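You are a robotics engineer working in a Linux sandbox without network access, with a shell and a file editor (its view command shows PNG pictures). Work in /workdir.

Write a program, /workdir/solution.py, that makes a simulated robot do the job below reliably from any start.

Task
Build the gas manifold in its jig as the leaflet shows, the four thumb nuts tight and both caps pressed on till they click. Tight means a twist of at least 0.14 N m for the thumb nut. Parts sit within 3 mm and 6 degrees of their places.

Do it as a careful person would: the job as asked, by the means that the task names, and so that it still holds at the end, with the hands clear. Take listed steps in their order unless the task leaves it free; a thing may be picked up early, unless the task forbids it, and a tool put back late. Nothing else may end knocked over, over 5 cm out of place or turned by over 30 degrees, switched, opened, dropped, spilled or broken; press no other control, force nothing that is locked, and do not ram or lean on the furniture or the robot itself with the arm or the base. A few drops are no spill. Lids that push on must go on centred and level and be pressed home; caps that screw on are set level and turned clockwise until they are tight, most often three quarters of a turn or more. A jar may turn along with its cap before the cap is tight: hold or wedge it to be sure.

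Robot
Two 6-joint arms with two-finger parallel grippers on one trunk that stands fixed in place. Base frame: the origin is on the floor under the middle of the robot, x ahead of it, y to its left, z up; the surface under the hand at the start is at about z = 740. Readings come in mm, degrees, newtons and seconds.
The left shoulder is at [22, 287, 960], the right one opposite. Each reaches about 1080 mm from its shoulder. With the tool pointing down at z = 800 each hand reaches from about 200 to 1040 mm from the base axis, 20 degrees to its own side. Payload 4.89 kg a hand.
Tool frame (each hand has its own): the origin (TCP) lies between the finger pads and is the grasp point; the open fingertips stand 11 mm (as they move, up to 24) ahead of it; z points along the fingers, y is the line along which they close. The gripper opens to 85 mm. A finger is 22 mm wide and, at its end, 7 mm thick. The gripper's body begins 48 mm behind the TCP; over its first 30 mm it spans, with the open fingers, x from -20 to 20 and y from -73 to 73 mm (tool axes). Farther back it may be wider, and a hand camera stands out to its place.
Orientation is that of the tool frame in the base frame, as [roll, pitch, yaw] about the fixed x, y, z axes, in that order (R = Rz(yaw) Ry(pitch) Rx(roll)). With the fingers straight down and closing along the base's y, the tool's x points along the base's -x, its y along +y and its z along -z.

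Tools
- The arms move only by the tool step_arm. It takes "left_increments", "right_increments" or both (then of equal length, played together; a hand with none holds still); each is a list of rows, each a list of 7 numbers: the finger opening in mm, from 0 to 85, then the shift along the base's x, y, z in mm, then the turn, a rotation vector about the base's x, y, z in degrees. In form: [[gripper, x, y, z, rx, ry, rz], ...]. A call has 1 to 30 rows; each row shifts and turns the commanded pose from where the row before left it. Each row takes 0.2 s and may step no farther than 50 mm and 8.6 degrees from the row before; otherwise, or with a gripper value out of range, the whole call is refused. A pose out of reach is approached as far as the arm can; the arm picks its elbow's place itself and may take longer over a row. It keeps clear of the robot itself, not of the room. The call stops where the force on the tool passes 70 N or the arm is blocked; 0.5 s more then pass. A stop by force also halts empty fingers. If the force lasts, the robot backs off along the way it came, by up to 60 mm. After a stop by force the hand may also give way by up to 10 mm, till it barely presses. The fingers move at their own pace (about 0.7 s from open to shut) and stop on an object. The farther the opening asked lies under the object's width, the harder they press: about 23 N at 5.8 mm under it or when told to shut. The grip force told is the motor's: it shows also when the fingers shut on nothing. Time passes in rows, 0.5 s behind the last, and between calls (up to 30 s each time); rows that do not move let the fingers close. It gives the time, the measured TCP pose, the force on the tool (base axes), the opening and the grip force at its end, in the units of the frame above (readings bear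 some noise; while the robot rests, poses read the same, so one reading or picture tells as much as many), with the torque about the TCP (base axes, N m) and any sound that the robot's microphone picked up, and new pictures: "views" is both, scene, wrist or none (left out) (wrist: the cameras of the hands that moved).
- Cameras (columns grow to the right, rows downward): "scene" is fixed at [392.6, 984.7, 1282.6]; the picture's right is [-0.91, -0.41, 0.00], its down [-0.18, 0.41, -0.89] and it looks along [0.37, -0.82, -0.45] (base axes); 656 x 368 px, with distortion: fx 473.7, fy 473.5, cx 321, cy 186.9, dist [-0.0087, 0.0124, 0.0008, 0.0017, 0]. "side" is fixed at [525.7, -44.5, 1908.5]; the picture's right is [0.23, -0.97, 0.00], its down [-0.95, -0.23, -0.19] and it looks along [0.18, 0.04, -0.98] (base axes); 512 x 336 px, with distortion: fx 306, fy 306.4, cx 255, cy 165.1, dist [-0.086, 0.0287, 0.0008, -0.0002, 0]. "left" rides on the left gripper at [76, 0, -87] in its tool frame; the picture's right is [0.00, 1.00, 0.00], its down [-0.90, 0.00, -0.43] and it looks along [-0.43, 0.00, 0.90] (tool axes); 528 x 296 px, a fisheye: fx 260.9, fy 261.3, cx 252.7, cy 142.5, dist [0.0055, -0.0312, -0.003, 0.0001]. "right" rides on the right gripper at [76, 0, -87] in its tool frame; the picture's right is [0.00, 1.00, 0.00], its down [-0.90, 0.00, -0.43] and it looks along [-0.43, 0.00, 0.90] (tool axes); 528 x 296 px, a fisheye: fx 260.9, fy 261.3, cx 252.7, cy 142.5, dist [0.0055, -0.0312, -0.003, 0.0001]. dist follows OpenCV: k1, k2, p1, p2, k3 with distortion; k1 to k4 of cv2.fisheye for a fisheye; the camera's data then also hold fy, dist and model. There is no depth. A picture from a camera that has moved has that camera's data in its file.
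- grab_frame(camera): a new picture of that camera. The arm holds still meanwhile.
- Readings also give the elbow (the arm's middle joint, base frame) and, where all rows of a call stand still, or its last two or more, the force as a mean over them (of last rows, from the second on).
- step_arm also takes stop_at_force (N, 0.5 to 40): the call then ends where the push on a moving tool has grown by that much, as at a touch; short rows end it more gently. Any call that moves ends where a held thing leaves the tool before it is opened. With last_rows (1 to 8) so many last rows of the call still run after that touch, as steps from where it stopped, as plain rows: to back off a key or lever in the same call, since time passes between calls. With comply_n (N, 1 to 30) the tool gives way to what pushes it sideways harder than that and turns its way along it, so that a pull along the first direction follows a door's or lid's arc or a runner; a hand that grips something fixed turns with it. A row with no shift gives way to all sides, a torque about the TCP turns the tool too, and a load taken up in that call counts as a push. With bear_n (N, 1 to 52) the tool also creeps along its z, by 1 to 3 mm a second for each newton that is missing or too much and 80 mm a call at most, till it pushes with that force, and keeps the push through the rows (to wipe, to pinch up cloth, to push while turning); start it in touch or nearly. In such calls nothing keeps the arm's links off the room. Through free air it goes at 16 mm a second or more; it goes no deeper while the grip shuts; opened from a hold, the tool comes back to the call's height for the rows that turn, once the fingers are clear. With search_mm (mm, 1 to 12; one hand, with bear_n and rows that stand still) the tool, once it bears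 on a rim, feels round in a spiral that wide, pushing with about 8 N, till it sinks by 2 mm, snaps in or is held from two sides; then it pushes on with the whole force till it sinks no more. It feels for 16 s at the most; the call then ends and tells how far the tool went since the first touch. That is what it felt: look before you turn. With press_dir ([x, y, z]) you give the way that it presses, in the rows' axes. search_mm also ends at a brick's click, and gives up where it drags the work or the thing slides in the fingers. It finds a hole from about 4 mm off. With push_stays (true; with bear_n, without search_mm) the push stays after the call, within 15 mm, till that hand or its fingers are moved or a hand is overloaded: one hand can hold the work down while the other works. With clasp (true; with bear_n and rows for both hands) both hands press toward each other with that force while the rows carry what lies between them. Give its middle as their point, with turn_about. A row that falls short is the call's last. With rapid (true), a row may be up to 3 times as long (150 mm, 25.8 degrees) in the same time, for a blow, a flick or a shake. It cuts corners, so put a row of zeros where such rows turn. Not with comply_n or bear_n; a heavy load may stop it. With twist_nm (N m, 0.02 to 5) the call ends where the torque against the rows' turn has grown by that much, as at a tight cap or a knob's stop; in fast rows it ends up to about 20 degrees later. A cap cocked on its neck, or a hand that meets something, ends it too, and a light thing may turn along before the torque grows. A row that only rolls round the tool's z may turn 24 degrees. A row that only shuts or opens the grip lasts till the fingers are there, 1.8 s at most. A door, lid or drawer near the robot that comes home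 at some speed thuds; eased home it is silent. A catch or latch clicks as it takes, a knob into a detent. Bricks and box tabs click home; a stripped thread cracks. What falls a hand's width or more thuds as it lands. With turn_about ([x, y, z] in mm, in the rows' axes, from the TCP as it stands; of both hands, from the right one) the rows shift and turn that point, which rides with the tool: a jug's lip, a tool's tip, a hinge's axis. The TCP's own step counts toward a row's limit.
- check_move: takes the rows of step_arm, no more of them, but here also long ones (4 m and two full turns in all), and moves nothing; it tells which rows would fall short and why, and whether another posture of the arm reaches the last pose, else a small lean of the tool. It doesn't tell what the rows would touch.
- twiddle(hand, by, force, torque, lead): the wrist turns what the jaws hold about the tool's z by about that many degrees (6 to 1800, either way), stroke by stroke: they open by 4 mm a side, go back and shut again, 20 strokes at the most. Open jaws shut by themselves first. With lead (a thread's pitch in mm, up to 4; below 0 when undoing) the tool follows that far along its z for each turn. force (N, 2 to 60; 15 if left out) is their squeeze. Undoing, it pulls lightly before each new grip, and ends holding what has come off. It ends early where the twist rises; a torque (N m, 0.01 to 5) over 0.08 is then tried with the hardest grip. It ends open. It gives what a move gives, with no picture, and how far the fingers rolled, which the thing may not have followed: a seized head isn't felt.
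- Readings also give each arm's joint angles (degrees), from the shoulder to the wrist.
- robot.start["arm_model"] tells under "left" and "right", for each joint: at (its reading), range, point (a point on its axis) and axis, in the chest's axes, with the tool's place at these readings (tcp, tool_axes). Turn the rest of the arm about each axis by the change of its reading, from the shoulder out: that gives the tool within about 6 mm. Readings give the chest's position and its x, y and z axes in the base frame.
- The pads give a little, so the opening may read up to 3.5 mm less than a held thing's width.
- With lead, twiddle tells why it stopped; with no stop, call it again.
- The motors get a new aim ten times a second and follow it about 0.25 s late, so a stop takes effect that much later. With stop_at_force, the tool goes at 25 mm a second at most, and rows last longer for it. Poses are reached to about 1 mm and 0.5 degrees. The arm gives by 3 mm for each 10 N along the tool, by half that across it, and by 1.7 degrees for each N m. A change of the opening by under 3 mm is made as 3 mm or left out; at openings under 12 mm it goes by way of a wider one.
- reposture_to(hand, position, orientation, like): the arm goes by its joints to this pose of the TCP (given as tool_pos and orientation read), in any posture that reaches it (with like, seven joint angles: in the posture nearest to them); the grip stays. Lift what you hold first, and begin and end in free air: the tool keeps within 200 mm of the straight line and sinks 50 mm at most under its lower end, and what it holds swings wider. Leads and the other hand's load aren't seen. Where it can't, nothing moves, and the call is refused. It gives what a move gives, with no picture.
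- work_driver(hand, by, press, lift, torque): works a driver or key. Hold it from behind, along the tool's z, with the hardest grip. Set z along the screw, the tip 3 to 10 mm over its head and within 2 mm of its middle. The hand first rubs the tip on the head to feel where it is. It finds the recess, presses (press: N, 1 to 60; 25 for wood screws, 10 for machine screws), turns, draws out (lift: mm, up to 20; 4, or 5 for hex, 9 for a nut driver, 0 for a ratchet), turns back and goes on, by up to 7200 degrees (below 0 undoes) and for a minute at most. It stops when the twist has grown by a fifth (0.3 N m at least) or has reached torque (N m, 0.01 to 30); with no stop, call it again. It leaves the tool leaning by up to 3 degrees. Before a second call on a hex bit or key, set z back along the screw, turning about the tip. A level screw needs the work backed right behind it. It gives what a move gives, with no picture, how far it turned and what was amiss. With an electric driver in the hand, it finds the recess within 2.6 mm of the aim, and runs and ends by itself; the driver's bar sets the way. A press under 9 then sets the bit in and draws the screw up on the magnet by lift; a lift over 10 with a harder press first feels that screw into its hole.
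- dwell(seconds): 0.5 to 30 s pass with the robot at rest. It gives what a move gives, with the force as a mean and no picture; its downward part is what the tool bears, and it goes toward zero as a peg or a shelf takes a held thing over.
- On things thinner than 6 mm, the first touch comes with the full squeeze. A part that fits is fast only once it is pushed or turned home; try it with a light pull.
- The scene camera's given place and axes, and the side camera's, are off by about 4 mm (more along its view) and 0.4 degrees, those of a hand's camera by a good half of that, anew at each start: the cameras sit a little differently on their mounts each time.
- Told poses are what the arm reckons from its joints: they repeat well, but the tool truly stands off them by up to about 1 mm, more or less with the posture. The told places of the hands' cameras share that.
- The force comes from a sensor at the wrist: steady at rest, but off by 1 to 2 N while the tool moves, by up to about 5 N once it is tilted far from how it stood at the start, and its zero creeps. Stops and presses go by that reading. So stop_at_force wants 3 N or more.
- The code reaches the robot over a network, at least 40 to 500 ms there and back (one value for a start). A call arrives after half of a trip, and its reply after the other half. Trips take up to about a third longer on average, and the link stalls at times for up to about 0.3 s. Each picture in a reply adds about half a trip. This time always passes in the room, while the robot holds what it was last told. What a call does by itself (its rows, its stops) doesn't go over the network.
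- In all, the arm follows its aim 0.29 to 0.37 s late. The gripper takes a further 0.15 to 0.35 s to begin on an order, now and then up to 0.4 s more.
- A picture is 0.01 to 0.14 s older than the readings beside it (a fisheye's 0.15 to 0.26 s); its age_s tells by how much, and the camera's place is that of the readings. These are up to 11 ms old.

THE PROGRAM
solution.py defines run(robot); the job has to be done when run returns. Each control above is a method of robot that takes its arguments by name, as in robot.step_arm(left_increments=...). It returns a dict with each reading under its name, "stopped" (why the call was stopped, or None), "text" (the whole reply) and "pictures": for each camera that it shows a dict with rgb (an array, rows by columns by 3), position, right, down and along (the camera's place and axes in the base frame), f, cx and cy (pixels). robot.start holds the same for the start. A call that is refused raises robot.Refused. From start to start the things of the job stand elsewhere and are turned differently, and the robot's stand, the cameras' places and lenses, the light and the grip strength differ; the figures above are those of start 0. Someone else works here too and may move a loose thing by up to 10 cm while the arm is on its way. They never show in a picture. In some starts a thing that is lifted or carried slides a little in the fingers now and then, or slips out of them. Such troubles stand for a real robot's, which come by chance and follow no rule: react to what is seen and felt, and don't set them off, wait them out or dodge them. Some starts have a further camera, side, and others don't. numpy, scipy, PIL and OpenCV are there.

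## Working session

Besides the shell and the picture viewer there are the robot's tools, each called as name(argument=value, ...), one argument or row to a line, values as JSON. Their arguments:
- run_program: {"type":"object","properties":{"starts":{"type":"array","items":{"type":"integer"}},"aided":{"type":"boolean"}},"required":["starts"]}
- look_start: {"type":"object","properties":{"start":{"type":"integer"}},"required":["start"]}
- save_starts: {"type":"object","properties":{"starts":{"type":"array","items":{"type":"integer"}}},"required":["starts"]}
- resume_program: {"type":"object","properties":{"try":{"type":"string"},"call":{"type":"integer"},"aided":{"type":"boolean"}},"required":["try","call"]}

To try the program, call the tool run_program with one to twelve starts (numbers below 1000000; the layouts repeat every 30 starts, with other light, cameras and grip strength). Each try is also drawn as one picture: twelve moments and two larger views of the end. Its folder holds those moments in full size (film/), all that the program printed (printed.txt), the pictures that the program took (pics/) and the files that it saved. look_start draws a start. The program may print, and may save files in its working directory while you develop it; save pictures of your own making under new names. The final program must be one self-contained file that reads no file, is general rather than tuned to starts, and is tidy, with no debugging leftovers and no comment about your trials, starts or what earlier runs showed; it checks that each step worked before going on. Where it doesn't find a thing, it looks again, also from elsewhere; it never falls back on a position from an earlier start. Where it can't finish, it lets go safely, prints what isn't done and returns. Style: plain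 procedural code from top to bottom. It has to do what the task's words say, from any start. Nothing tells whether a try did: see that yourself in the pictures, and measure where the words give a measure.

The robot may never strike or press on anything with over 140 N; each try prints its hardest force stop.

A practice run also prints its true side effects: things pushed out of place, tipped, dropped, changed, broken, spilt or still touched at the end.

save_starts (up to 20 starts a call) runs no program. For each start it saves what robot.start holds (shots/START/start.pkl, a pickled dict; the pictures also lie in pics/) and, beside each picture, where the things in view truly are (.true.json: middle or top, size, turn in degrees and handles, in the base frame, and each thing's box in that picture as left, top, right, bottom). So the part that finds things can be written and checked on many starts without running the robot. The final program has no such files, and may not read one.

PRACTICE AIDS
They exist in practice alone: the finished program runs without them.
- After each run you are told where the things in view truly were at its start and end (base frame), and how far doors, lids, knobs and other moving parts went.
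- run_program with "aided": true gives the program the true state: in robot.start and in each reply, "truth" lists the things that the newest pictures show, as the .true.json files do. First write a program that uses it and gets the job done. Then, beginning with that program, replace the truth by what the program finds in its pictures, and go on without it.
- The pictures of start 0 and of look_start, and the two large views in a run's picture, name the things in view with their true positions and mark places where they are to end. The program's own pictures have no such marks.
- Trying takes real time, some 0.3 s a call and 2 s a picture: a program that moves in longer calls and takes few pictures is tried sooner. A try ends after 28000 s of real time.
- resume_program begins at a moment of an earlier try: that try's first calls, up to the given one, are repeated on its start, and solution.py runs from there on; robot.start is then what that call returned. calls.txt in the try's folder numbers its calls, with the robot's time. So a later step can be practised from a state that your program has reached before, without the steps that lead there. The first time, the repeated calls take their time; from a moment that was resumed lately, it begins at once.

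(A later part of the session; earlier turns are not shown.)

```bash
cd /workdir; wc -l src/*; cat build.sh; tail -40 runs/030_start75/log.txt
```

```text
   162 src/a_geom.py
   219 src/b_models.py
   627 src/c_vision.py
   207 src/d_arms.py
   231 src/e_plan.py
   458 src/f_job.py
    20 src/y_drop.py
    32 src/y_drop2.py
    27 src/y_drop3.py
     7 src/y_notight.py
     5 src/y_survey.py
    88 src/z_dev.py
  2083 total
#!/bin/bash
# usage: build.sh [final | extra dev files]
cd /workdir
if [ "$1" = final ]; then cat src/[a-f]_*.py > solution.py; else cat src/[a-f]_*.py src/z_dev.py "$@" > solution.py; fi
python -c "exec(open('solution.py').read())" && wc -l solution.py
[2737 c1456 p285]   seated True valve [ 797. -100.  772.] tilt 0 s0.87 true-est [-0. -0.  0.] tilt 0
[2749 c1465 p286]   descend left -1.4 lateral [0.4 0.2]
[2750 c1466 p286] ## valve at -112 mm: done
[2750 c1466 p286] plan relay 14.8 seal [716. -81. 747.] tilt 90 s0.75 true-est [ 0.  -0.4 -0.9] tilt 90 | r [712. -78. 769.] tilt 30 cam 0.5 yaw -33 -> r [ 706. -120.  766.] tilt 15 cam -0.3 yaw 0
[2759 c1471 p288]   found seal [716. -81. 747.] tilt 90 s0.83 true-est [ 0.4 -0.3 -0.8] tilt 90 shown 1.00
[2759 c1471 p288] plan relay 14.7 seal [716. -81. 747.] tilt 90 s0.83 true-est [ 0.4 -0.3 -0.8] tilt 90 | r [720. -84. 769.] tilt 30 cam -0.5 yaw -37 -> r [ 682. -120.  766.] tilt 15 cam 0.3 yaw -0
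[2768 c1476 p290]   found seal [717. -81. 747.] tilt 90 s0.82 true-est [-0.6 -0.1 -0.9] tilt 90 shown 0.99
[2768 c1476 p290] plan relay 14.9 seal [717. -81. 747.] tilt 90 s0.82 true-est [-0.6 -0.1 -0.9] tilt 90 | r [712. -78. 768.] tilt 15 cam 0.3 yaw -33 -> r [ 705. -120.  765.] tilt 30 cam -0.5 yaw 0
[2775 c1480 p292]   found seal [716. -81. 747.] tilt 90 s0.82 true-est [ 0.3 -0.3 -0.9] tilt 90 shown 1.00
[2775 c1480 p292] plan relay 14.7 seal [716. -81. 747.] tilt 90 s0.82 true-est [ 0.3 -0.3 -0.9] tilt 90 | r [720. -84. 769.] tilt 30 cam -0.5 yaw -37 -> r [ 682. -120.  766.] tilt 15 cam 0.3 yaw -0
[2788 c1485 p292]   descend left 0.7 lateral [-0.1  0.1]
[2789 c1486 p292]   grasp opening 13.2
[2800 c1492 p292]   descend left -0.5 lateral [ 0.2 -0.1]
[2803 c1494 p292] plan direct 3.8 seal [ 694. -120.  742.] tilt 0 s0.82 | r [ 694. -120.  765.] tilt 0 cam -0.0 yaw -0 -> r [ 805. -100.  803.] tilt 0 cam -0.0 yaw 15
[2809 c1499 p294]   found seal [ 692. -120.  742.] tilt 0 s0.90 true-est [-1.2 -0.5  0. ] tilt 180 shown 1.00
[2809 c1499 p294] plan direct 3.1 seal [ 692. -120.  742.] tilt 0 s0.90 true-est [-1.2 -0.5  0. ] tilt 180 | r [ 692. -120.  765.] tilt 0 cam -0.0 yaw 0 -> r [ 805. -100.  803.] tilt 0 cam -0.0 yaw 15
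[2822 c1507 p294]   descend left -0.6 lateral [-0.   0.6]
[2824 c1508 p294]   grasp opening 14.0
[2829 c1512 p295]   hover jig [ 0.   1.  -0.3] seal [806. -99. 802.] tilt 0 s0.90 true-est [-4.6 -1.6  2.8] tilt 177
[2840 c1519 p295]   descend left 5.5 lateral [-0.1  0.4]
[2849 c1520 p295]     step_arm stopped in row 4 (right hand): it sank and bears again, or is held from two {'the right tool went since the first touch': [-1.5, 2.5, -5.2]}
[2854 c1524 p296]   seated False seal [ 805. -100.  780.] tilt 0 s0.90 true-est [-6.6  2.   4. ] tilt 130
[2854 c1524 p296] ## the seal doesn't sit right
[2856 c1525 p296] search seal 0 [ 804.6 -100.   778. ]
[2869 c1531 p299]   found seal [799. -97. 780.] tilt 0 s0.82 true-est [-1. -1.  4.] tilt 130 shown 1.00
[2869 c1531 p299] plan direct 5.6 seal [799. -97. 780.] tilt 0 s0.82 true-est [-1. -1.  4.] tilt 130 | r [799. -97. 803.] tilt 0 cam -0.0 yaw 0 -> r [ 805. -100.  803.] tilt 0 cam -0.0 yaw 15
[2877 c1535 p301]   found seal [800. -97. 780.] tilt 0 s0.88 true-est [-1.9 -0.5  3.9] tilt 130 shown 1.00
[2877 c1535 p301] plan direct 4.6 seal [800. -97. 780.] tilt 0 s0.88 true-est [-1.9 -0.5  3.9] tilt 130 | r [800. -97. 803.] tilt 0 cam 0.0 yaw 0 -> r [ 805. -100.  803.] tilt 0 cam -0.0 yaw 15
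[2890 c1543 p301]   descend left -0.2 lateral [ 0.1 -0.6]
[2892 c1544 p301]   grasp opening 13.2
[2895 c1547 p302]   hover jig [0.1 0.7 0. ] seal [ 805. -100.  801.] tilt 0 s0.88 true-est [-1.7 -1.   5.2] tilt 132
[2901 c1550 p302]   descend left 0.3 lateral [0.7 0.2]
[2907 c1554 p303]   seated True seal [ 805. -100.  780.] tilt 0 s0.88 true-est [-1.6 -0.   6. ] tilt 128
[2914 c1559 p304]   descend left 2.8 lateral [ 0.3 -0. ]
[2915 c1560 p304] ## the seal doesn't sit right
[2917 c1561 p304] search seal 0 [ 804.6 -100.   778. ]
[2930 c1567 p307]   found seal [804. -99. 785.] tilt 57 s0.77 true-est [ 0.2 -0.7  0.8] tilt 128 shown 1.00
[2930 c1567 p307] plan direct 6.0 seal [804. -99. 785.] tilt 57 s0.77 true-est [ 0.2 -0.7  0.8] tilt 128 | r [ 792. -103.  803.] tilt 49 cam 0.8 yaw 17 -> r [ 813. -100.  800.] tilt 8 cam -0.1 yaw -0
[2940 c1571 p309]   found seal [804. -99. 785.] tilt 90 s0.70 true-est [-0.2 -0.7  1. ] tilt 128 shown 1.00
[2946 c1572 p309] ## Not done: seal, pipe, saddle, saddle, saddle, saddle, nut, nut, nut, nut, test point cap, inlet cap
```

```bash
cd /workdir; cat src/f_job.py
```

```text
# ---------------------------------------------------------------- keeping track of the parts

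def loose(kind=None):
    return [thing for thing in world["things"] if thing["seat"] is None and kind in (None, thing["kind"])
            and not any(thing is arm["load"] for arm in world["arms"])]


def others(thing):
    return [other for other in world["things"] if other is not thing]


def forget(thing):
    world["things"], world["lost"] = others(thing), thing
    if thing["seat"]:
        thing["seat"]["thing"] = None


def over_jig(points, margin):
    x, y, _ = apply(inverse(world["jig"]), points).T
    return bool(np.any((np.abs(x) < 65 + margin) & (np.abs(y + 12.5) < 209 + margin)))


def on_jig(thing):
    return over_jig(apply(thing["pose"], PARTS[thing["kind"]]["body"]["skin"]), -2)


def just_seen(thing):
    return thing["found_with"] is world["last_view"]


def look(arm):
    view = make_view(arm, world["robot"].grab_frame(camera=arm["name"])["pictures"][arm["name"]])
    if "tray" in world:
        mark_parts(view)
    world["last_view"] = view
    return view


def views_from(arm, tools, opening=85):
    """A picture from each of these tool poses."""
    use(arm)["grip"] = opening
    views = []
    for tool in tools:
        travel(arm, tool)
        views.append(look(arm))
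    return views


def survey(attempt):
    """Pictures of the whole table; each further attempt takes them from other places."""
    views, shift = [], 45 * np.array([np.sin(2.2 * attempt), np.sin(1.3 * attempt), -(attempt % 2)])
    for arm, ys in zip(world["arms"], ((140, 350, 560), (-70, -250, -430))):
        places = [(690, y, 980) for y in ys] + [(850, y, 980) for y in ys[::-1]]
        views += views_from(arm, [hand_at(place + shift, 20 * np.sin(3 * attempt)) for place in places])
    return views


def update(views):
    """Forgets the loose parts that these views should show but don't, and adds what is new."""
    for thing in loose():
        mask_things(views, others(thing), PARTS[thing["kind"]]["paint"])
        point = thing["pose"][:3, 3]
        near = [view for view in best_views(views, point) if angle(view["pose"][:3, 3] - point, UP) < 50]
        score, shown = overlap(thing["kind"], thing["pose"], near) if near else (1, 0)
        if shown > 0.6 and score < 0.4:
            forget(thing)
    find_things(views)


def look_round(point):
    """Three pictures from different sides of a point."""
    arm = world["arms"][int(point[1] < 0)]
    heading = np.degrees(np.arctan2(*posture(arm, hand_at(point))[3][1::-1]))
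    tools = [hand_at((*point[:2], TABLE + 150), heading + yaw) for yaw in (-100, 0, 100)]
    tools.sort(key=lambda tool: abs(posture(arm, tool)[1] - np.sign(posture(arm, arm["tool"])[1] + 0.1) * 180))
    update(views_from(arm, tools))
    for thing in filter(just_seen, loose()):
        thing["checked"] = True


def search(seat):
    """Looks for a part that is missing or can't be had: where it was, at doubtful parts, all over the table."""
    kind = seat["kind"]
    alike = [thing for thing in loose() if PARTS[thing["kind"]]["paint"] == PARTS[kind]["paint"]]
    doubtful = [thing for thing in alike if not thing.get("checked") and
                (thing["kind"] == kind or thing["score"] < 0.72 or surplus(thing["kind"]) > 0)]
    if doubtful and not world["lost"] and seat["searches"] != 1:
        forget(min(doubtful, key=lambda thing: thing["score"]))
    if world["lost"] and kind != "pipe":
        look_round(world["lost"]["pose"][:3, 3])
    elif seat["searches"] % 3 == 2 and kind != "pipe":
        for y in (-150, 0, 150):
            look_round(apply(world["jig"], y * Y))
    else:
        world["surveys"] += 1
        views = survey(world["surveys"])
        for thing in loose():
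            forget(thing)
        find_things(views)
    world["lost"] = None
    seat["searches"] += 1


def get_bearings():
    """Finds the jig, calibrates both cameras on it, and finds all else on the table."""
    views = []
    for attempt in range(3):
        views += survey(attempt)
        if find_jig(views):
            break
    else:
        raise RuntimeError("the jig wasn't found")
    for arm in world["arms"][::-1]:
        place = apply(world["jig"], (-30, 130 * arm["side"] - 20, 140))
        views += views_from(arm, [hand_at(place, yaw * arm["side"], pitch)
                                  for yaw, pitch in ((90, -30), (0, 30), (-110, 0), (0, 0), (110, 0))])
    calibrate(views)
    for attempt in range(3, 6):
        if map_table(views):
            break
        views += survey(attempt)
    else:
        raise RuntimeError("the tray or the leaflet wasn't found")
    for view in views:
        mark_parts(view)
    find_things(views)
    world["last_view"] = None


def jig_in(view):
    """The jig's pose as this one view has it, which takes out the arm's error in this posture."""
    mask_things([view], world["things"])
    return fit(JIG, world["jig"], [view], (1.5, 1.5, 0.4, 0, 0, 0.1), (3, 2, 1.2, 0.8))


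# ---------------------------------------------------------------- handling the parts

def looking_in(arm, point, side):
    """A tool pose whose camera looks down on the point from this side, as nearly as the last joint allows."""
    place, yaw = point + 30 * side + 45 * UP, np.degrees(np.arctan2(-side[1], -side[0]))
    roll = posture(arm, hand_at(place, yaw))[1]
    return hand_at(place, yaw + np.clip(roll, -150, 150) - roll)


def side_looks(plan):
    """Tool poses that show the plan's thing from aside. The pipe and a cap on its side must show both ends."""
    arm, thing = plan["arm"], plan["thing"]
    _, along, axis = thing["pose"][:3, :3].T * (1, 1, 0)
    if "cap" in thing["kind"] and np.linalg.norm(axis) > 0.7:
        middle = apply(thing["pose"], PARTS[thing["kind"]]["body"]["middle"])
        return sorted((looking_in(arm, middle, side) for side in (unit(axis), -unit(axis))),
                      key=lambda tool: -abs(posture(arm, tool)[1] - posture(arm, plan["pick"])[1]))
    aside = plan["pick"][:3, 1] * (1, 1, 0)
    aside *= -np.sign(aside @ posture(arm, plan["pick"])[3] + 1e-6)
    shifts = [130 * along, -130 * along] if thing["kind"] == "pipe" else [0 * along]
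    return [shifted(plan["pick"], 85 * UP + 55 * aside + shift) for shift in shifts]


def inspect(plan):
    """Looks at the plan's thing from aside and from over it, and works out anew what it is and how it lies."""
    arm, thing = plan["arm"], plan["thing"]
    views = views_from(arm, side_looks(plan) + [shifted(plan["pick"], 38 * UP)], WIDE_OPEN)
    forget(thing)
    if thing["kind"] == "pipe":
        mask_things(views, world["things"])
        thing = fit_pipe([thing["pose"], thing["pose"] @ yawed(180)], views, views, (8, 5, 3, 1.5))
        world["things"] += [thing] if thing["score"] > 0.52 else []
    update(views)


def grasp(plan):
    """Takes the thing, and notes how it sits in the hand once the pads have centred it."""
    arm, thing, grip = plan["arm"], plan["thing"], plan["grip"]
    set_grip(arm, grip["opening"])
    left = descend(arm, plan["pick"], 10.0, 0.0, 6.0)
    if left < 3:
        set_grip(arm, 0)
    if left >= 3 or not (grip["width"] - 4 if grip["firm"] else 2) < arm["opening"] < grip["width"] + 2.5:
        world["missed"].append(plan["pick"])
        set_grip(arm, grip["opening"])
        raise RuntimeError(f"the fingers didn't get hold of the {thing['kind']}")
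    world["missed"] = []
    hold = inverse(arm["tool"]) @ plan["start"]
    centre = apply(hold, grip["centre"])
    hold = turned_about(hold, swing(hold[:3, :3] @ grip["tool"][:3, 1], Y), centre)
    arm.update(load=thing, hold=shifted(hold, -centre * Y), width=min(grip["width"], arm["opening"] + 4))


def sweep(plan):
    """Stands a fingertip behind the thing and pushes it along what it lies on."""
    arm, thing = plan["arm"], plan["thing"]
    world["missed"] = [plan["pick"]]
    set_grip(arm, plan["grip"]["opening"])
    left = descend(arm, plan["pick"], 10.0, 6.0)
    if left < -5:
        move(arm, plan["pick"])
    if left < 1.5:
        feel(arm, plan["stroke"], 8.0, 3.0)
        thing["pose"] = shifted(thing["pose"], (arm["tool"] - plan["pick"])[:3, 3] * (1, 1, 0))
        move(arm, shifted(arm["tool"], -2 * unit(plan["stroke"])))
    lift(arm, 30 * UP)
    forget(thing)


def let_go(arm):
    """Opens the fingers a little, and draws them up off the part."""
    thing, arm["load"] = arm["load"], None
    set_grip(arm, arm["width"] + GAP)
    lift(arm, 30 * unit(UP - arm["tool"][:3, 1] * arm["tool"][2, 1]))
    return thing


def lay_down(arm):
    """Lowers the load onto whatever is under it."""
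    feel(arm, (TABLE - arm["tool"][2, 3]) * UP)
    forget(let_go(arm))


def put_down(plan):
    arm = plan["arm"]
    goal = plan["goal"] @ plan["turn"] @ inverse(arm["hold"])
    travel(arm, goal)
    descend(arm, goal, 6.0, 6.0)
    let_go(arm)["pose"] = plan["lying"]


def set_aside(arm, seat):
    """Puts the load down on the table, to take it afresh."""
    thing = arm["load"]
    its = PARTS[thing["kind"]]
    costs = np.full((len(its["turns"]), len(its["grips"])), np.inf)
    costs[0, np.abs(its["tools"] - inverse(arm["hold"])).sum((1, 2)).argmin()] = 0
    plan = plan_relay(thing, seat, its, [(arm, costs)], obstacles(thing))
    if plan:
        put_down(plan)
    else:
        lay_down(arm)


def insert(plan, seat):
    """Feels the load into its seat and lets go of it there. The fingers may land before the part does."""
    arm, its = plan["arm"], PARTS[seat["kind"]]
    tool = plan["turn"] @ inverse(arm["hold"])
    landing = max(intrusion(obstacles(arm["load"])[0], (plan["goal"] @ tool)[None],
                            gripper(round(arm["width"]))["tips"])[0], 0)
    world["clicked"] = False
    for width in (3, 5):
        travel(arm, shifted(plan["goal"] @ tool, (its["entry"] + 8) * UP))
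        goal = seat_pose(seat, jig_in(look(arm))) @ tool
        left = descend(arm, goal, its["entry"] + 3, 2.0)
        if left > landing + 2.5:
            press(arm, its["push"], search_mm=width)
            left = arm["tool"][2, 3] - goal[2, 3]
        if world["clicked"] and "cap" in seat["kind"] or -5 < left < max(landing, its["drop"]) + 2.5:
            break
        move(arm, shifted(arm["tool"], (its["entry"] + 8 - left) * UP))
    else:
        raise RuntimeError(f"the {seat['kind']} didn't go into its seat")
    if "cap" in seat["kind"] and not world["clicked"]:
        press(arm, its["push"])
    seat["thing"] = let_go(arm)
    seat["thing"].update(seat=seat, pose=seat_pose(seat, world["jig"]))


def shows_seated(arm, tool, seat):
    """Whether a picture from this tool pose shows the seat's part in its place."""
    arm["grip"] = WIDE_OPEN
    travel(arm, tool)
    view = look(arm)
    jig = jig_in(view)
    mask_things([view], others(seat["thing"]), PARTS[seat["kind"]]["paint"])
    (both, either, _), shift = cover(seat["kind"], seat_pose(seat, jig), view, 6)
    return both / (either + 0.05) > (0.75 if seat["kind"] == "seal" else 0.55) and np.linalg.norm(shift) < 3


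def height_error(seat, point, push=0):
    """Touches a point of the seat's part with the shut fingers, after a push on it. Gives how high it stands."""
    arm, goal = plan_tool(PROBE, seat_pose(seat, world["jig"]) @ pose(point), drop=1.5)
    arm["grip"] = 0
    travel(arm, shifted(goal, 14 * UP))
    goal = shifted(goal, (jig_in(look(arm)) - world["jig"])[:3, 3])
    left = descend(arm, goal, 6.0, 4.0, 6.0)
    if push and left > -3:
        press(arm, push)
        left = descend(arm, goal, 6.0, 4.0, 6.0)
    move(arm, shifted(arm["tool"], 12 * UP))
    return left


def stands_level(seat):
    """Whether the spigot of a valve stands at its right height, with no seal sticking up beside it."""
    return abs(height_error(seat, (PLATE_TOP + SPIGOT_TOP - seat["place"][2]) * UP)) < 2.5


def holds_fast(stopped):
    """Whether a twiddle ended at the torque, or with the fingers slipping at a twist that is enough."""
    slip = re.search(r"at about (\d+\.\d+) N m", stopped or "")
    return float(slip[1]) >= 0.16 if slip else "torque" in (stopped or "")


def screw(seat, turned, by):
    """Turns a nut on from so many degrees by more. Gives how far it is on, and whether it twice held fast."""
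    def following(tool):
        return shifted(tool, -np.clip(turned / 360 * THREAD_LEAD, 0, THREAD_LENGTH - 1) * UP)

    arm, goal = plan_tool(TWIST, seat_pose(seat, world["jig"]), seat["thing"])
    arm["grip"] = opening = 22 + GAP + 2
    travel(arm, shifted(goal, 20 * UP))
    goal = shifted(goal, (jig_in(look(arm)) - world["jig"])[:3, 3])
    there = descend(arm, following(goal), 14.0, 0.0, 6.0) < 3
    set_grip(arm, 0 if there else opening)
    if abs(arm["opening"] - 22) > 4:
        set_grip(arm, opening)
        raise RuntimeError("the nut isn't on its stud")
    arm["grip"], end, stops = opening, turned + by, 0
    while stops < 2 and (end - turned) * by > 0:
        reply = read(world["robot"].twiddle(hand=arm["name"], by=math.copysign(720, by),
                                            lead=math.copysign(THREAD_LEAD, by), torque=TIGHT if by > 0 else 2 * TIGHT))
        turned += math.copysign(max(abs(reply["fingers rolled"]), 1), by)
        stops = stops + 1 if holds_fast(reply["stopped"]) else 0
        if by < 0 and arm["opening"] < 24:
            break
        settle(arm, following(goal))
    set_grip(arm, opening)
    lift(arm, 25 * UP)
    return turned, stops == 2


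def tighten(seat):
    """Screws a nut down till it is tight. One that binds early or never does is undone and started again."""
    thread = 360 * THREAD_LENGTH / THREAD_LEAD
    for _ in range(2):
        turned, fast = screw(seat, 0, thread + 1080)
        if fast and height_error(seat, 35 * UP) < -THREAD_LENGTH / 2 + 1.5 * (turned > 0.85 * thread):
            return True
        screw(seat, turned, -turned - 360)
    return False


def finish(arm, seat):
    """Does what is left to do once a part is in its seat, and tells whether all is well."""
    kind = seat["kind"]
    if kind in ("valve", "seal"):
        return shows_seated(arm, shifted(arm["tool"], 15 * UP), seat) and stands_level(seat)
    if kind == "pipe":
        return all(abs(height_error(seat, (0, y, TUBE + 8.2))) < 2.5 for y in (75, -75))
    if kind == "nut":
        return tighten(seat)
    top = PARTS[kind]["body"]["skin"][:, 2].max() * UP
    if kind == "saddle":
        return abs(height_error(seat, top)) < 2.5 or abs(height_error(seat, top, 15)) < 2.5
    return abs(height_error(seat, top, 0 if world["clicked"] else 40)) < (2.8 if world["clicked"] else 1.2)


def still_seated(seat):
    """Whether one of two pictures shows the seat's part in its place, and it stands level."""
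    return any(shows_seated(*plan_tool(PROBE, seat_pose(seat, world["jig"]) @ pose(point)), seat)
               for point in ((0, 0, 50), (-30, 0, 65))) and stands_level(seat)


def review():
    """Checks the seated valves and seals again. One that is out of place counts as lost, with what it bears."""
    world["upset"] = False
    for seat in world["seats"]:
        if seat["done"] and not still_seated(seat):
            print(f"the {seat['kind']} at {seat['place'][1]:.0f} mm is out of place")
            for other in world["seats"]:
                if other["done"] and other["place"][1] == seat["place"][1] and other["place"][2] >= seat["place"][2]:
                    other["done"] = False
                    forget(other["thing"])


def advance(seat):
    """Makes one move towards filling the seat. A part that has gone missing is looked for first."""
    missing = surplus(seat["kind"]) < 0
    if world["upset"] and seat["kind"] in ("valve", "seal", "pipe") and not missing and not any(map(on_jig, loose())):
        return review()
    plan = None if missing and seat["searches"] < 2 and seat["looks"] < 3 else plan_for(seat)
    if not plan:
        return search(seat)
    if not missing:
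        world["lost"], seat["searches"] = None, 0
    arm, thing = use(plan["arm"]), plan["thing"]
    near = distance(plan["pick"][:2, 3], arm["tool"][:2, 3]) < 25 and \
        np.linalg.norm(turn_vector(plan["pick"][:3, :3] @ arm["tool"][:3, :3].T)) < 25
    other_arm = just_seen(thing) and world["last_view"]["arm"] is not arm
    if not just_seen(thing) or (other_arm and seat["looks"] < 5) or (not near and seat["looks"] < 3):
        seat["looks"] += 1
        return inspect(plan)
    if not near:
        travel(arm, shifted(plan["pick"], 38 * UP))
    world["last_view"], seat["looks"] = None, 0
    world["upset"] |= on_jig(thing)
    if "stroke" in plan:
        return sweep(plan)
    grasp(plan)
    if "lying" in plan:
        return put_down(plan)
    insert(plan, seat)
    if not finish(arm, seat):
        raise RuntimeError(f"the {seat['kind']} doesn't sit right")
    seat["done"] = True
    print(f"{seat['kind']} at {seat['place'][1]:.0f} mm: done")


def recover(seat):
    """After a mishap: puts down what the hands hold, lifts them clear, and no longer trusts the seat."""
    for arm in world["arms"]:
        world["upset"] |= over_jig(arm["tool"][:3, 3], 50)
        if arm["load"]:
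            set_aside(arm, seat)
        if arm["tool"][2, 3] < TABLE + 120:
            lift(arm, 30 * UP)
    if seat["thing"]:
        forget(seat["thing"])


def succeeds(action, *arguments):
    """Tries an action, and prints what went wrong with it, if anything."""
    try:
        action(*arguments)
        return True
    except Exception as mishap:
        print(mishap)
        return False


def unfilled():
    return [seat for seat in world["seats"] if not seat["done"]]


def build():
    """Always works on the first seat that isn't done, starting afresh after each mishap."""
    while unfilled() and unfilled()[0]["moves"] < 45 and unfilled()[0]["searches"] < 9:
        seat = unfilled()[0]
        seat["moves"] += 1
        if not succeeds(advance, seat) and not any(succeeds(recover, seat) for _ in range(3)):
            break


def run(robot):
    """Builds the manifold, leaves the hands empty and clear, and prints what isn't done."""
    world.clear()
    world.update(robot=robot, things=[], seats=make_seats(), missed=[], lost=None, last_view=None, surveys=0,
                 clicked=False, upset=False, chest=np.array(robot.start["chest position"], float),
                 fixed=np.full(MAP_SIZE, TABLE, np.float32),
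                 arms=[{"name": name, "side": side, "offset": np.zeros(3), "bias": np.zeros(3), "mount": np.eye(4),
                        "table": None, "grip": 85, "load": None} for name, side in (("left", 1), ("right", -1))])
    read(robot.start)
    if succeeds(get_bearings):
        build()
    for arm in world["arms"]:
        if arm["load"]:
            succeeds(lay_down, arm)
        succeeds(park, arm)
    left = [seat["kind"] for seat in unfilled()]
    print("Not done: " + ", ".join(left) if left else "The manifold is built.")
```

```bash
cd /workdir; cat src/e_plan.py src/d_arms.py
```

```text
# ---------------------------------------------------------------- choosing grips

def hand_poses(arm, its, where, maps, drop=0.0):
    """The cost of each of a part's grips in each of its turns, for the part in this pose."""
    tools = where @ its["turns"][:, None] @ its["tools"]
    spare, roll, _, _ = posture(arm, tools)
    tilt, slope = angle(tools[..., :3, 2], -UP), np.degrees(np.arcsin(np.minimum(np.abs(tools[..., 2, 1]), 1)))
    costs = (tilt / 35) ** 2 + (slope / 10) ** 2 + 1.5 * ramp(-spare, -40, -10) + 0.4 * (roll / 120) ** 2
    costs[(spare < 5) | (np.abs(roll) > 166) | (tilt > 72) | (slope > 32)] = np.inf
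    close, near, wide = maps
    for width, opening in set(zip(its["widths"], its["openings"])):
        index = np.isfinite(costs) & (its["widths"] == width) & (its["openings"] == opening)
        if index.any():
            shut, opened = gripper(round(width)), gripper(round(opening))
            tips = np.vstack([shut["tips"], opened["tips"]])
            depth, brush = (intrusion(heights, tools[index], tips) for heights in (close, near))
            bulk = np.maximum(intrusion(near, tools[index], opened["bulk"]), wrist_intrusion(wide, arm, tools[index]))
            clear = (depth < drop - 0.5) & (bulk < drop - 3)
            costs[index] += np.where(clear, 0.15 * np.maximum(depth + 1, 0) + 1.5 * (brush > depth + 1) * (brush > 0)
                                     + ramp(bulk, -12, -3), np.inf)
    return costs


def seat_pose(seat, jig):
    return jig @ pose(seat["place"])


def seat_costs(arm, seat, maps):
    its = PARTS[seat["kind"]]
    return np.where(its["firms"], hand_poses(arm, its, seat_pose(seat, world["jig"]), maps, its["drop"]), np.inf)


def rough_grips(thing, maps):
    """The best of many pinches from all round on a thing as it lies, to fetch it from where no other grip fits."""
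    its, back, grips = PARTS[thing["kind"]], inverse(thing["pose"]), []
    points, off_centre = apply(thing["pose"], its["body"]["points"]), np.clip(its["body"]["radius"] / 3, 9, 30)
    for yaw, aside in itertools.product(range(0, 180, 15), off_centre * np.array([0, 0.6, -0.6, 1, -1])):
        along, closing, _ = turn(yaw * UP).T
        centre = apply(thing["pose"], its["grips"][0]["centre"]) + aside * along
        across = (points - centre)[np.abs((points - centre) @ along) < 12] @ closing
        if len(across) < 10 or np.ptp(across) > 62:
            continue
        middle, width = centre + (across.min() + across.max()) / 2 * closing, round(np.ptp(across))
        for tilt in np.radians(np.arange(-48, 49, 12)):
            deepest = (centre[2] - points[:, 2].min() - 0.9 - 11 * abs(np.sin(tilt))) / np.cos(tilt)
            holds = [(depth, 0, width / 6 - depth / 4 + 4 * abs(aside) / off_centre)
                     for depth in {min(deepest, 8), min(deepest, 2)} if depth > 0]
            grips += [dict(grip, tool=back @ grip["tool"], centre=apply(back, middle), opening=width + gap,
                           cost=grip["cost"] + GAP - gap)
                      for grip in pinches(middle, width, closing, np.degrees([tilt]), holds, firm=False)
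                      for gap in (GAP, 5)]
    table = grip_table(grips, 360)
    costs = np.min([hand_poses(arm, table, thing["pose"], maps)[0] for arm in world["arms"]], 0) + table["costs"]
    return grip_table([grips[index] for index in np.argsort(costs)[:300]], 360)


def transfer(arm, thing, its, picks, places, where):
    """The best way for this arm to take the thing and bring it to a pose, given its grips' costs at both ends."""
    totals = its["costs"] + picks.min(0) + places.min(0)
    index = totals.argmin()
    start = thing["pose"] @ its["turns"][picks[:, index].argmin()]
    return {"cost": totals[index], "arm": arm, "thing": thing, "grip": its["grips"][index], "start": start,
            "pick": start @ its["tools"][index], "turn": its["turns"][places[:, index].argmin()], "goal": where}


def pick_costs(thing, its, maps):
    """For each arm that can take the thing, its grips' costs. Those near to how the hand stands come cheaper."""
    tools, picks = thing["pose"] @ its["turns"][:, None] @ its["tools"], []
    missed = [2.0 * (np.abs(tools - tool)[..., :3, :] < (0.2, 0.2, 0.2, 6)).all((-1, -2)) for tool in world["missed"]]
    for arm in world["arms"]:
        away = np.linalg.norm(tools[..., :2, 3] - arm["tool"][:2, 3], axis=-1) + \
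            angle(tools[..., :3, 0], arm["tool"][:3, 0]) + angle(tools[..., :3, 2], arm["tool"][:3, 2])
        picks.append((arm, hand_poses(arm, its, thing["pose"], maps) + ramp(away, 0, 60) + sum(missed)))
    return [(arm, costs) for arm, costs in picks if np.isfinite(costs).any()]


def cheapest(plans):
    return min([plan for plan in plans if np.isfinite(plan["cost"])], key=lambda plan: plan["cost"], default=None)


def lying_at(kind, way, yaw, spot, lean=(0, 0, 0)):
    """The pose of a part that touches the table, with its middle over the spot."""
    rotation = turn(yaw * UP) @ turn(swing(way["down"], -UP)) @ turn(lean)
    middle = rotation @ PARTS[kind]["body"]["middle"]
    return pose((*(spot - middle[:2]), TABLE - lowest(kind, rotation)), rotation)


def next_move_costs(arm, seat, way, spot, maps):
    """What each grip costs at the end of a move from this way of lying: in the seat, or lying a better way."""
    its, costs = PARTS[seat["kind"]], [seat_costs(arm, seat, maps).min(0)]
    for better in [other for other in its["rests"] if other["rank"] < way["rank"]]:
        costs += [hand_poses(arm, its, lying_at(seat["kind"], better, yaw, spot, lean), maps, 2.0).min(0)
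                  + 14 + 20 * better["rank"] for yaw in range(0, 360, 90) for lean in better["leans"]]
    return np.min(costs, 0) + its["costs"]


def relays(thing, seat, grips, picks, maps, way, spot, yaws, rank):
    """Plans that leave a thing of this rank lying a given way on a spot, with the cost of going on from there."""
    kind, plans = thing["kind"], []
    next_moves = [(arm, next_move_costs(arm, seat, way, spot, maps)) for arm in world["arms"]]
    for yaw in yaws:
        lying = lying_at(kind, way, yaw, spot)
        onward = min((hand_poses(arm, PARTS[kind], lying, maps).min(0) + costs).min() for arm, costs in next_moves)
        dead_end = way["rank"] > 0 and not np.isfinite(onward)
        if rank:
            onward = min(onward, 14 + 25 * way["rank"])
        for lean, (arm, costs) in itertools.product(way["leans"] if np.isfinite(onward) else (), picks):
            release = lying_at(kind, way, yaw, spot, lean)
            plan = transfer(arm, thing, grips, costs, hand_poses(arm, grips, release, maps, 2.0), release)
            plan["cost"] += onward + np.linalg.norm(lean) / 10
            plans.append(dict(plan, lying=lying, dead_end=dead_end))
    return plans


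def plan_relay(thing, seat, grips, picks, maps):
    """The best way to put a thing down on a free spot, from where it can go on to its seat more easily."""
    kind, its = thing["kind"], PARTS[thing["kind"]]
    now, righting = nearest_rest(kind, thing["pose"])
    rank = now["rank"] + (np.linalg.norm(righting) > 15)
    ways = [way for way in its["rests"] if way["leans"] and way["rank"] < max(rank + (grips is not its), 1)]
    taken = grown(maps[2] > TABLE, 10) | grown(~world["top"], 45)
    spots = np.mgrid[650:1030:22, -400:600:40].reshape(2, -1).T
    middle = seat_pose(seat, world["jig"])[:2, 3] if kind == "pipe" or rank else world["chest"][:2] + (690, 0)
    away = np.linalg.norm(spots - middle, axis=1) + 0.5 * np.linalg.norm(spots - thing["pose"][:2, 3], axis=1)
    plans, tried = [], []
    for spot in spots[np.argsort(away)]:
        if heights_at(taken, spot) or any(distance(spot, other) < 60 for other in tried):
            continue
        room = [[yaw for yaw in range(0, 360 if way["down"][2] > -0.99 else grips["symmetry"], 30)
                 if not heights_at(taken, apply(lying_at(kind, way, yaw, spot), its["body"]["skin"])).any()]
                for way in ways]
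        tried += [spot] if any(room) else []
        for way, yaws in zip(ways, room):
            plans += relays(thing, seat, grips, picks, maps, way, spot, yaws, rank) if yaws else []
        best = cheapest(plans)
        if len(tried) >= (2 if best and not best["dead_end"] else 10):
            break
    return cheapest(plans)


def cost_after_push(thing, shift, maps):
    """What it costs to take the thing once it is pushed by this shift. It must lie on a level surface by then."""
    kind, its = thing["kind"], PARTS[thing["kind"]]
    righting = nearest_rest(kind, thing["pose"])[1]
    end = shifted(turned_about(thing["pose"], righting, apply(thing["pose"], its["body"]["middle"])), shift)
    under = heights_at(maps[1], apply(end, its["body"]["points"]))
    fall = end[2, 3] + lowest(kind, end[:3, :3]) - under.max()
    if np.ptp(under) > 1 or not pick_costs({"pose": shifted(end, -fall * UP)}, its, (maps[1], maps[1], maps[2])):
        return np.inf
    return np.linalg.norm(shift) / 20 + 4 * (fall > 5)


def plan_sweep(thing, maps):
    """The best way to push a thing with a fingertip from where it can't be gripped to where it can."""
    body, with_it, plans = PARTS[thing["kind"]]["body"], obstacles(), []
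    points, middle = apply(thing["pose"], body["points"]), apply(thing["pose"], body["middle"])
    floor = min(supports(thing["kind"], middle), key=lambda z: abs(z - points[:, 2].min()))
    core, ground = (points + middle) / 2, np.where(maps[0] > floor + 30, maps[0], world["fixed"])
    for yaw in range(0, 360, 30):
        start = pose((*middle[:2], floor), world["jig"][:3, :3] @ turn(yaw * UP))
        way = start[:3, 0]
        start = shifted(start, (((points - middle) @ way).min() - 3) * way)
        for arm, costs in pick_costs({"pose": start}, SWEEP, with_it):
            costs, onward = costs[0] + SWEEP["costs"], np.inf
            for length in range(6, 130, 6):
                costs += hand_poses(arm, SWEEP, shifted(start, length * way), maps)[0] / 10
                if np.isinf(costs).all() or (heights_at(ground, core + (length - 3) * way) > core[:, 2] + 1).any():
                    break
                earlier, onward = onward, cost_after_push(thing, (length - 3) * way, maps)
                if length > 15 and np.isfinite(onward):
                    grip = SWEEP["grips"][costs.argmin()]
                    plans.append({"cost": costs.min() + onward + 2 * np.isinf(earlier), "arm": arm, "thing": thing,
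                                  "grip": grip, "pick": start @ grip["tool"], "stroke": length * way})
                    if np.isfinite(earlier):
                        break
    return cheapest(plans)


def in_the_way(thing, seat):
    """Whether a loose thing takes up room that the seat's part needs."""
    heights = np.full(MAP_SIZE, TABLE, np.float32)
    add_heights(heights, PARTS[thing["kind"]]["body"], thing["pose"])
    points = apply(seat_pose(seat, world["jig"]), PARTS[seat["kind"]]["body"]["points"])
    return (heights_at(cv2.dilate(heights, np.ones((7, 7), np.uint8)), points) > points[:, 2] - 3).any()


def plan_for(seat):
    """The best next move towards filling the seat: straight there, else by way of the table, else a push."""
    its, goal, options = PARTS[seat["kind"]], seat_pose(seat, world["jig"]), []
    for thing in [thing for thing in loose(seat["kind"]) if in_the_way(thing, seat)] or loose(seat["kind"]):
        maps = obstacles(thing)
        picks = pick_costs(thing, its, maps)
        direct = cheapest([transfer(arm, thing, its, costs, seat_costs(arm, seat, maps), goal) for arm, costs in picks])
        rank = not on_jig(thing), not just_seen(thing), direct["cost"] if direct else np.inf
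        options.append((rank, thing, picks, maps, direct))
    options.sort(key=lambda option: option[0])
    easy = [option for option in options if option[0][2] < 9]
    for (_, _, cost), thing, picks, maps, direct in options:
        misses = sum(distance(tool[:2, 3], thing["pose"][:2, 3]) < 35 for tool in world["missed"])
        plan = plan_sweep(thing, maps) if misses > 2 else None
        if not plan and cost < 9:
            plan = direct
        if not plan and picks and (on_jig(thing) or not easy):
            relay = plan_relay(thing, seat, its, picks, maps)
            plan = cheapest([plan for plan in (direct, relay and dict(relay, cost=relay["cost"] + 3)) if plan])
        if plan:
            return plan
    for _, thing, _, maps, _ in options:
        grips = rough_grips(thing, maps)
        picks = pick_costs(thing, grips, maps)
        plan = picks and plan_relay(thing, seat, grips, picks, maps) or plan_sweep(thing, maps)
        if plan:
            return plan
    return None


def plan_tool(its, where, without=None, drop=0.0):
    """The arm and the tool pose for working on something that stays where it is."""
    maps, plans = obstacles(without), []
    for arm in world["arms"]:
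        tools = where @ its["turns"][:, None] @ its["tools"]
        away = np.linalg.norm(tools[..., :2, 3] - arm["tool"][:2, 3], axis=-1) + \
            angle(tools[..., :3, 0], arm["tool"][:3, 0])
        costs = hand_poses(arm, its, where, maps, drop) + its["costs"] + ramp(away, 0, 300)
        plans.append({"cost": costs.min(), "arm": arm, "tool": tools.reshape(-1, 4, 4)[costs.argmin()]})
    plan = cheapest(plans)
    if not plan:
        raise RuntimeError("no arm can get there")
    return use(plan["arm"]), plan["tool"]


# ---------------------------------------------------------------- moving the arms

ARM_ROOT, ARM_LENGTH, ARM_SIDE, WRIST_LINK, WRIST = np.array([60, 420, 0]), 817.2, 134.0, 100.0, 242.0
DOWN = np.diag([-1.0, 1.0, -1.0])
WRIST_BALL = 60 * unit(np.array([(0, 0, -1), (1, 0, -1), (-1, 0, -1), (0, 1, -1), (0, -1, -1), (1, 0, 0)], float))


def posture(arm, tools):
    """For tool poses: the reach to spare, the last joint's angle, the wrist's joints and the arm's heading."""
    mirror = np.array([1, arm["side"], 1])
    root = world["chest"] + ARM_ROOT * mirror
    x, z = tools[..., :3, 0] * mirror, tools[..., :3, 2] * mirror
    wrist = (tools[..., :3, 3] - root) * mirror - WRIST * z
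    heading = np.arctan2(wrist[..., 1], wrist[..., 0]) + np.arcsin(ARM_SIDE / np.hypot(wrist[..., 0], wrist[..., 1]))
    ahead = np.stack([np.cos(heading), np.sin(heading), 0 * heading], -1)
    aside = np.cross(UP, ahead)
    link = unit(np.cross(z, aside))
    joint = wrist - WRIST_LINK * link
    spare = ARM_LENGTH - np.hypot((joint * ahead).sum(-1), joint[..., 2])
    roll = np.degrees(np.arctan2((np.cross(link, x) * z).sum(-1), -(link * x).sum(-1)))
    return spare, arm["side"] * roll, np.stack([wrist, joint, joint + 127 * aside], -2) * mirror + root, ahead * mirror


def attitude(tool):
    """A tool pose as x, y, z, tilt about x, tilt about y and yaw: a form that can be interpolated."""
    tilt = swing(-UP, tool[:3, 2])
    level = turn(-tilt) @ tool[:3, :3]
    return np.r_[tool[:3, 3], tilt[:2], np.degrees(np.arctan2(-level[0, 1], level[1, 1]))]


def tools_at(attitudes):
    tilts = Rotation.from_rotvec(attitudes[:, 3:] * (1, 1, 0), degrees=True)
    yaws = Rotation.from_rotvec(attitudes[:, 3:] * UP, degrees=True)
    tools = np.tile(np.eye(4), (len(attitudes), 1, 1))
    tools[:, :3, :3], tools[:, :3, 3] = (tilts * yaws).as_matrix() @ DOWN, attitudes[:, :3]
    return tools


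def hand_at(position, yaw=0, pitch=0):
    return pose(position, turn(yaw * UP) @ turn(-pitch * Y) @ DOWN)


def intrusion(heights, tools, points):
    """How deep points of the tool frame lie under a height map at the most, for each tool pose."""
    placed = points @ np.swapaxes(tools[:, :3, :3], 1, 2) + tools[:, None, :3, 3]
    return (heights_at(heights, placed) - placed[..., 2]).max(1)


def wrist_intrusion(heights, arm, tools):
    placed = posture(arm, tools)[2][:, :, None] + WRIST_BALL
    return (heights_at(heights, placed) - placed[..., 2]).max((1, 2))


def read(reply):
    """Takes over a reply's readings, in the frame that both arms agree on."""
    world["clicked"] |= any(sound in str(reply.get("heard")) for sound in ("snap", "click"))
    for arm in world["arms"]:
        name = arm["name"]
        rotation = Rotation.from_euler("xyz", reply[name + "_orientation"], degrees=True).as_matrix()
        arm["tool"] = pose(np.array(reply[name + "_tool_pos"]) + arm["offset"], rotation)
        arm["opening"] = float(np.clip(reply[name + "_opening"], 0, 85))
        if arm["load"]:
            arm["load"]["pose"] = arm["tool"] @ arm["hold"]
    return reply


def step(arm, shifts, **options):
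    """Plays rows of shifts and turns, and notices when the hand has lost its load."""
    rows = [[float(arm["grip"]), *map(float, shift)] for shift in shifts]
    reply = read(world["robot"].step_arm(**{arm["name"] + "_increments": rows}, **options))
    if arm["load"] and (arm["opening"] < arm["width"] / 2 or "held t" in (reply["stopped"] or "")):
        thing, arm["load"] = arm["load"], None
        forget(thing)
        raise RuntimeError(f"the {thing['kind']} slipped out of the fingers")
    return reply


def set_grip(arm, opening):
    arm["grip"] = opening
    step(arm, np.zeros((1, 6)))


def follow(arm, route, stride=45.0):
    """Goes through these attitudes, starting and ending gently."""
    legs = np.diff(route, axis=0)
    efforts = np.maximum(np.linalg.norm(legs[:, :3], axis=1) / stride,
                         (np.linalg.norm(legs[:, 3:5], axis=1) + np.abs(legs[:, 5])) / 8)
    marks = np.r_[0, np.cumsum(efforts + 1e-6)]
    stages = np.linspace(0, marks[-1], int(marks[-1] // 27) + 2)
    for start, end in zip(stages, stages[1:]):
        count = int(np.ceil(end - start + 0.9)) + (end - start > 1)
        speeds = np.minimum(np.minimum(np.arange(count) + 1, count - np.arange(count)), 3)
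        at = start + (end - start) * np.r_[0, np.cumsum(speeds), speeds.sum()] / speeds.sum()
        tools = tools_at(np.stack([np.interp(at, marks, column) for column in route.T], 1))
        turns = turn_vector(tools[1:, :3, :3] @ np.swapaxes(tools[:-1, :3, :3], 1, 2))
        stopped = step(arm, np.c_[np.diff(tools[:, :3, 3], axis=0), turns])["stopped"]
        if stopped:
            raise RuntimeError(f"the {arm['name']} arm {stopped}")


def ends(arm, goal):
    """The attitudes of the tool and of the goal, with the yaw between them that the last joint can make."""
    start, end = attitude(arm["tool"]), attitude(goal)
    rolled = posture(arm, goal)[1] - posture(arm, arm["tool"])[1]
    end[5] += 360 * round((rolled - (end[5] - start[5])) / 360)
    return np.array([start, end])


def move(arm, goal, stride=20.0):
    follow(arm, ends(arm, goal), stride)


def settle(arm, goal):
    """Corrects the pose till the readings agree with the goal."""
    for _ in range(4):
        if distance(arm["tool"][:2, 3], goal[:2, 3]) < 0.3 and abs(arm["tool"][2, 3] - goal[2, 3]) < 1.5 and \
                np.linalg.norm(turn_vector(goal[:3, :3] @ arm["tool"][:3, :3].T)) < 0.5:
            return
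        move(arm, goal)


def within_reach(arm, route):
    spare, _, _, ahead = posture(arm, tools_at(route))
    return route - np.c_[ahead, 0 * ahead] * np.maximum(4 - spare, 0)[:, None] * 1.1


def lift(arm, shift):
    move(arm, tools_at(within_reach(arm, attitude(shifted(arm["tool"], shift))[None]))[0])


def travel(arm, goal, margin=8.0):
    """Takes the hand over all that is in the way to the goal, or to where it is clear above the goal."""
    wide = obstacles(arm["load"])[2]
    openings = {round(arm["opening"])} if arm["load"] else {round(arm["opening"]), round(arm["grip"])}
    points = [gripper(opening)[piece] for opening in openings for piece in ("tips", "bulk")]
    points = np.vstack(points + ([apply(arm["hold"], PARTS[arm["load"]["kind"]]["body"]["points"])]
                                 if arm["load"] else []))
    start, end = within_reach(arm, ends(arm, goal))
    span, turning = distance(start[:2], end[:2]), distance(start[3:], end[3:])
    share = np.linspace(0, 1, int(span / 10 + turning / 3) + 2)[:, None]
    above = margin + ((18 if arm["load"] else 45) - margin) * ramp(span + turning, 40, 120)
    routes = []
    for shift, twist in ((share, share), (ramp(share, 0, 0.5), ramp(share, 0.5, 1)),
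                         (ramp(share, 0.5, 1), ramp(share, 0, 0.5))):
        route = within_reach(arm, start + (end - start) * np.c_[shift, shift, shift, twist, twist, twist])
        tools = tools_at(route)
        floor = route[:, 2] + np.maximum(intrusion(wide, tools, points), wrist_intrusion(wide, arm, tools))
        heights = ndimage.maximum_filter1d(floor, 5, mode="nearest") + above
        heights = (heights - 0.6 * (span + turning) * np.abs(share - share.T)).max(1)
        route[:, 2] = np.maximum(route[:, 2], heights)
        routes.append((route[:, 2].max() + 25 * (shift is not share), within_reach(arm, route), floor[-1]))
    _, route, floor = min(routes, key=lambda option: option[0])
    stride = 32.0 if arm["load"] else 45.0
    if route[0, 2] > start[2] + 2:
        grip, arm["grip"] = arm["grip"], arm["grip"] if arm["load"] else min(arm["grip"], arm["opening"])
        move(arm, tools_at(route[:1])[0], 20.0)
        arm["grip"] = grip
    end[2] = max(end[2], floor + margin)
    route[0] = ends(arm, goal)[0]
    follow(arm, route, stride)
    if route[-1, 2] > end[2] + 2:
        move(arm, tools_at(within_reach(arm, end[None]))[0], stride)


def feel(arm, shift, force=4.0, stride=1.5):
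    """Shifts the tool slowly, and tells whether it met something on the way."""
    count = int(np.ceil(np.linalg.norm(shift) / stride))
    for done in range(0, count, 30):
        if step(arm, [np.r_[shift / count, 0, 0, 0]] * min(30, count - done), stop_at_force=force)["stopped"]:
            return True
    return False


def descend(arm, goal, above, beyond, force=4.0):
    """Lines up a little above the goal and feels down to it. Gives the height that is left."""
    way = unit(UP - goal[:3, 1] * goal[2, 1])

    def left():
        return (arm["tool"][2, 3] - goal[2, 3]) / way[2]

    move(arm, shifted(goal, max(left(), above) * way))
    if left() > above + 1 and feel(arm, (above - left()) * way, 8.0, 4.0):
        return left()
    settle(arm, shifted(goal, above * way))
    feel(arm, -(left() + beyond) * way, force)
    return left()


def press(arm, force, **search):
    step(arm, np.zeros((4, 6)), bear_n=force, press_dir=[0, 0, -1], **search)


def park(arm):
    place = world["chest"] + (520, 520 * arm["side"], 40)
    if distance(arm["tool"][:3, 3], place) > 20:
        arm["grip"] = arm["grip"] if arm["load"] else 85
        travel(arm, hand_at(place))


def use(arm):
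    """Gets the other arm out of this one's way."""
    for other in world["arms"]:
        if other is not arm:
            park(other)
    return arm
```

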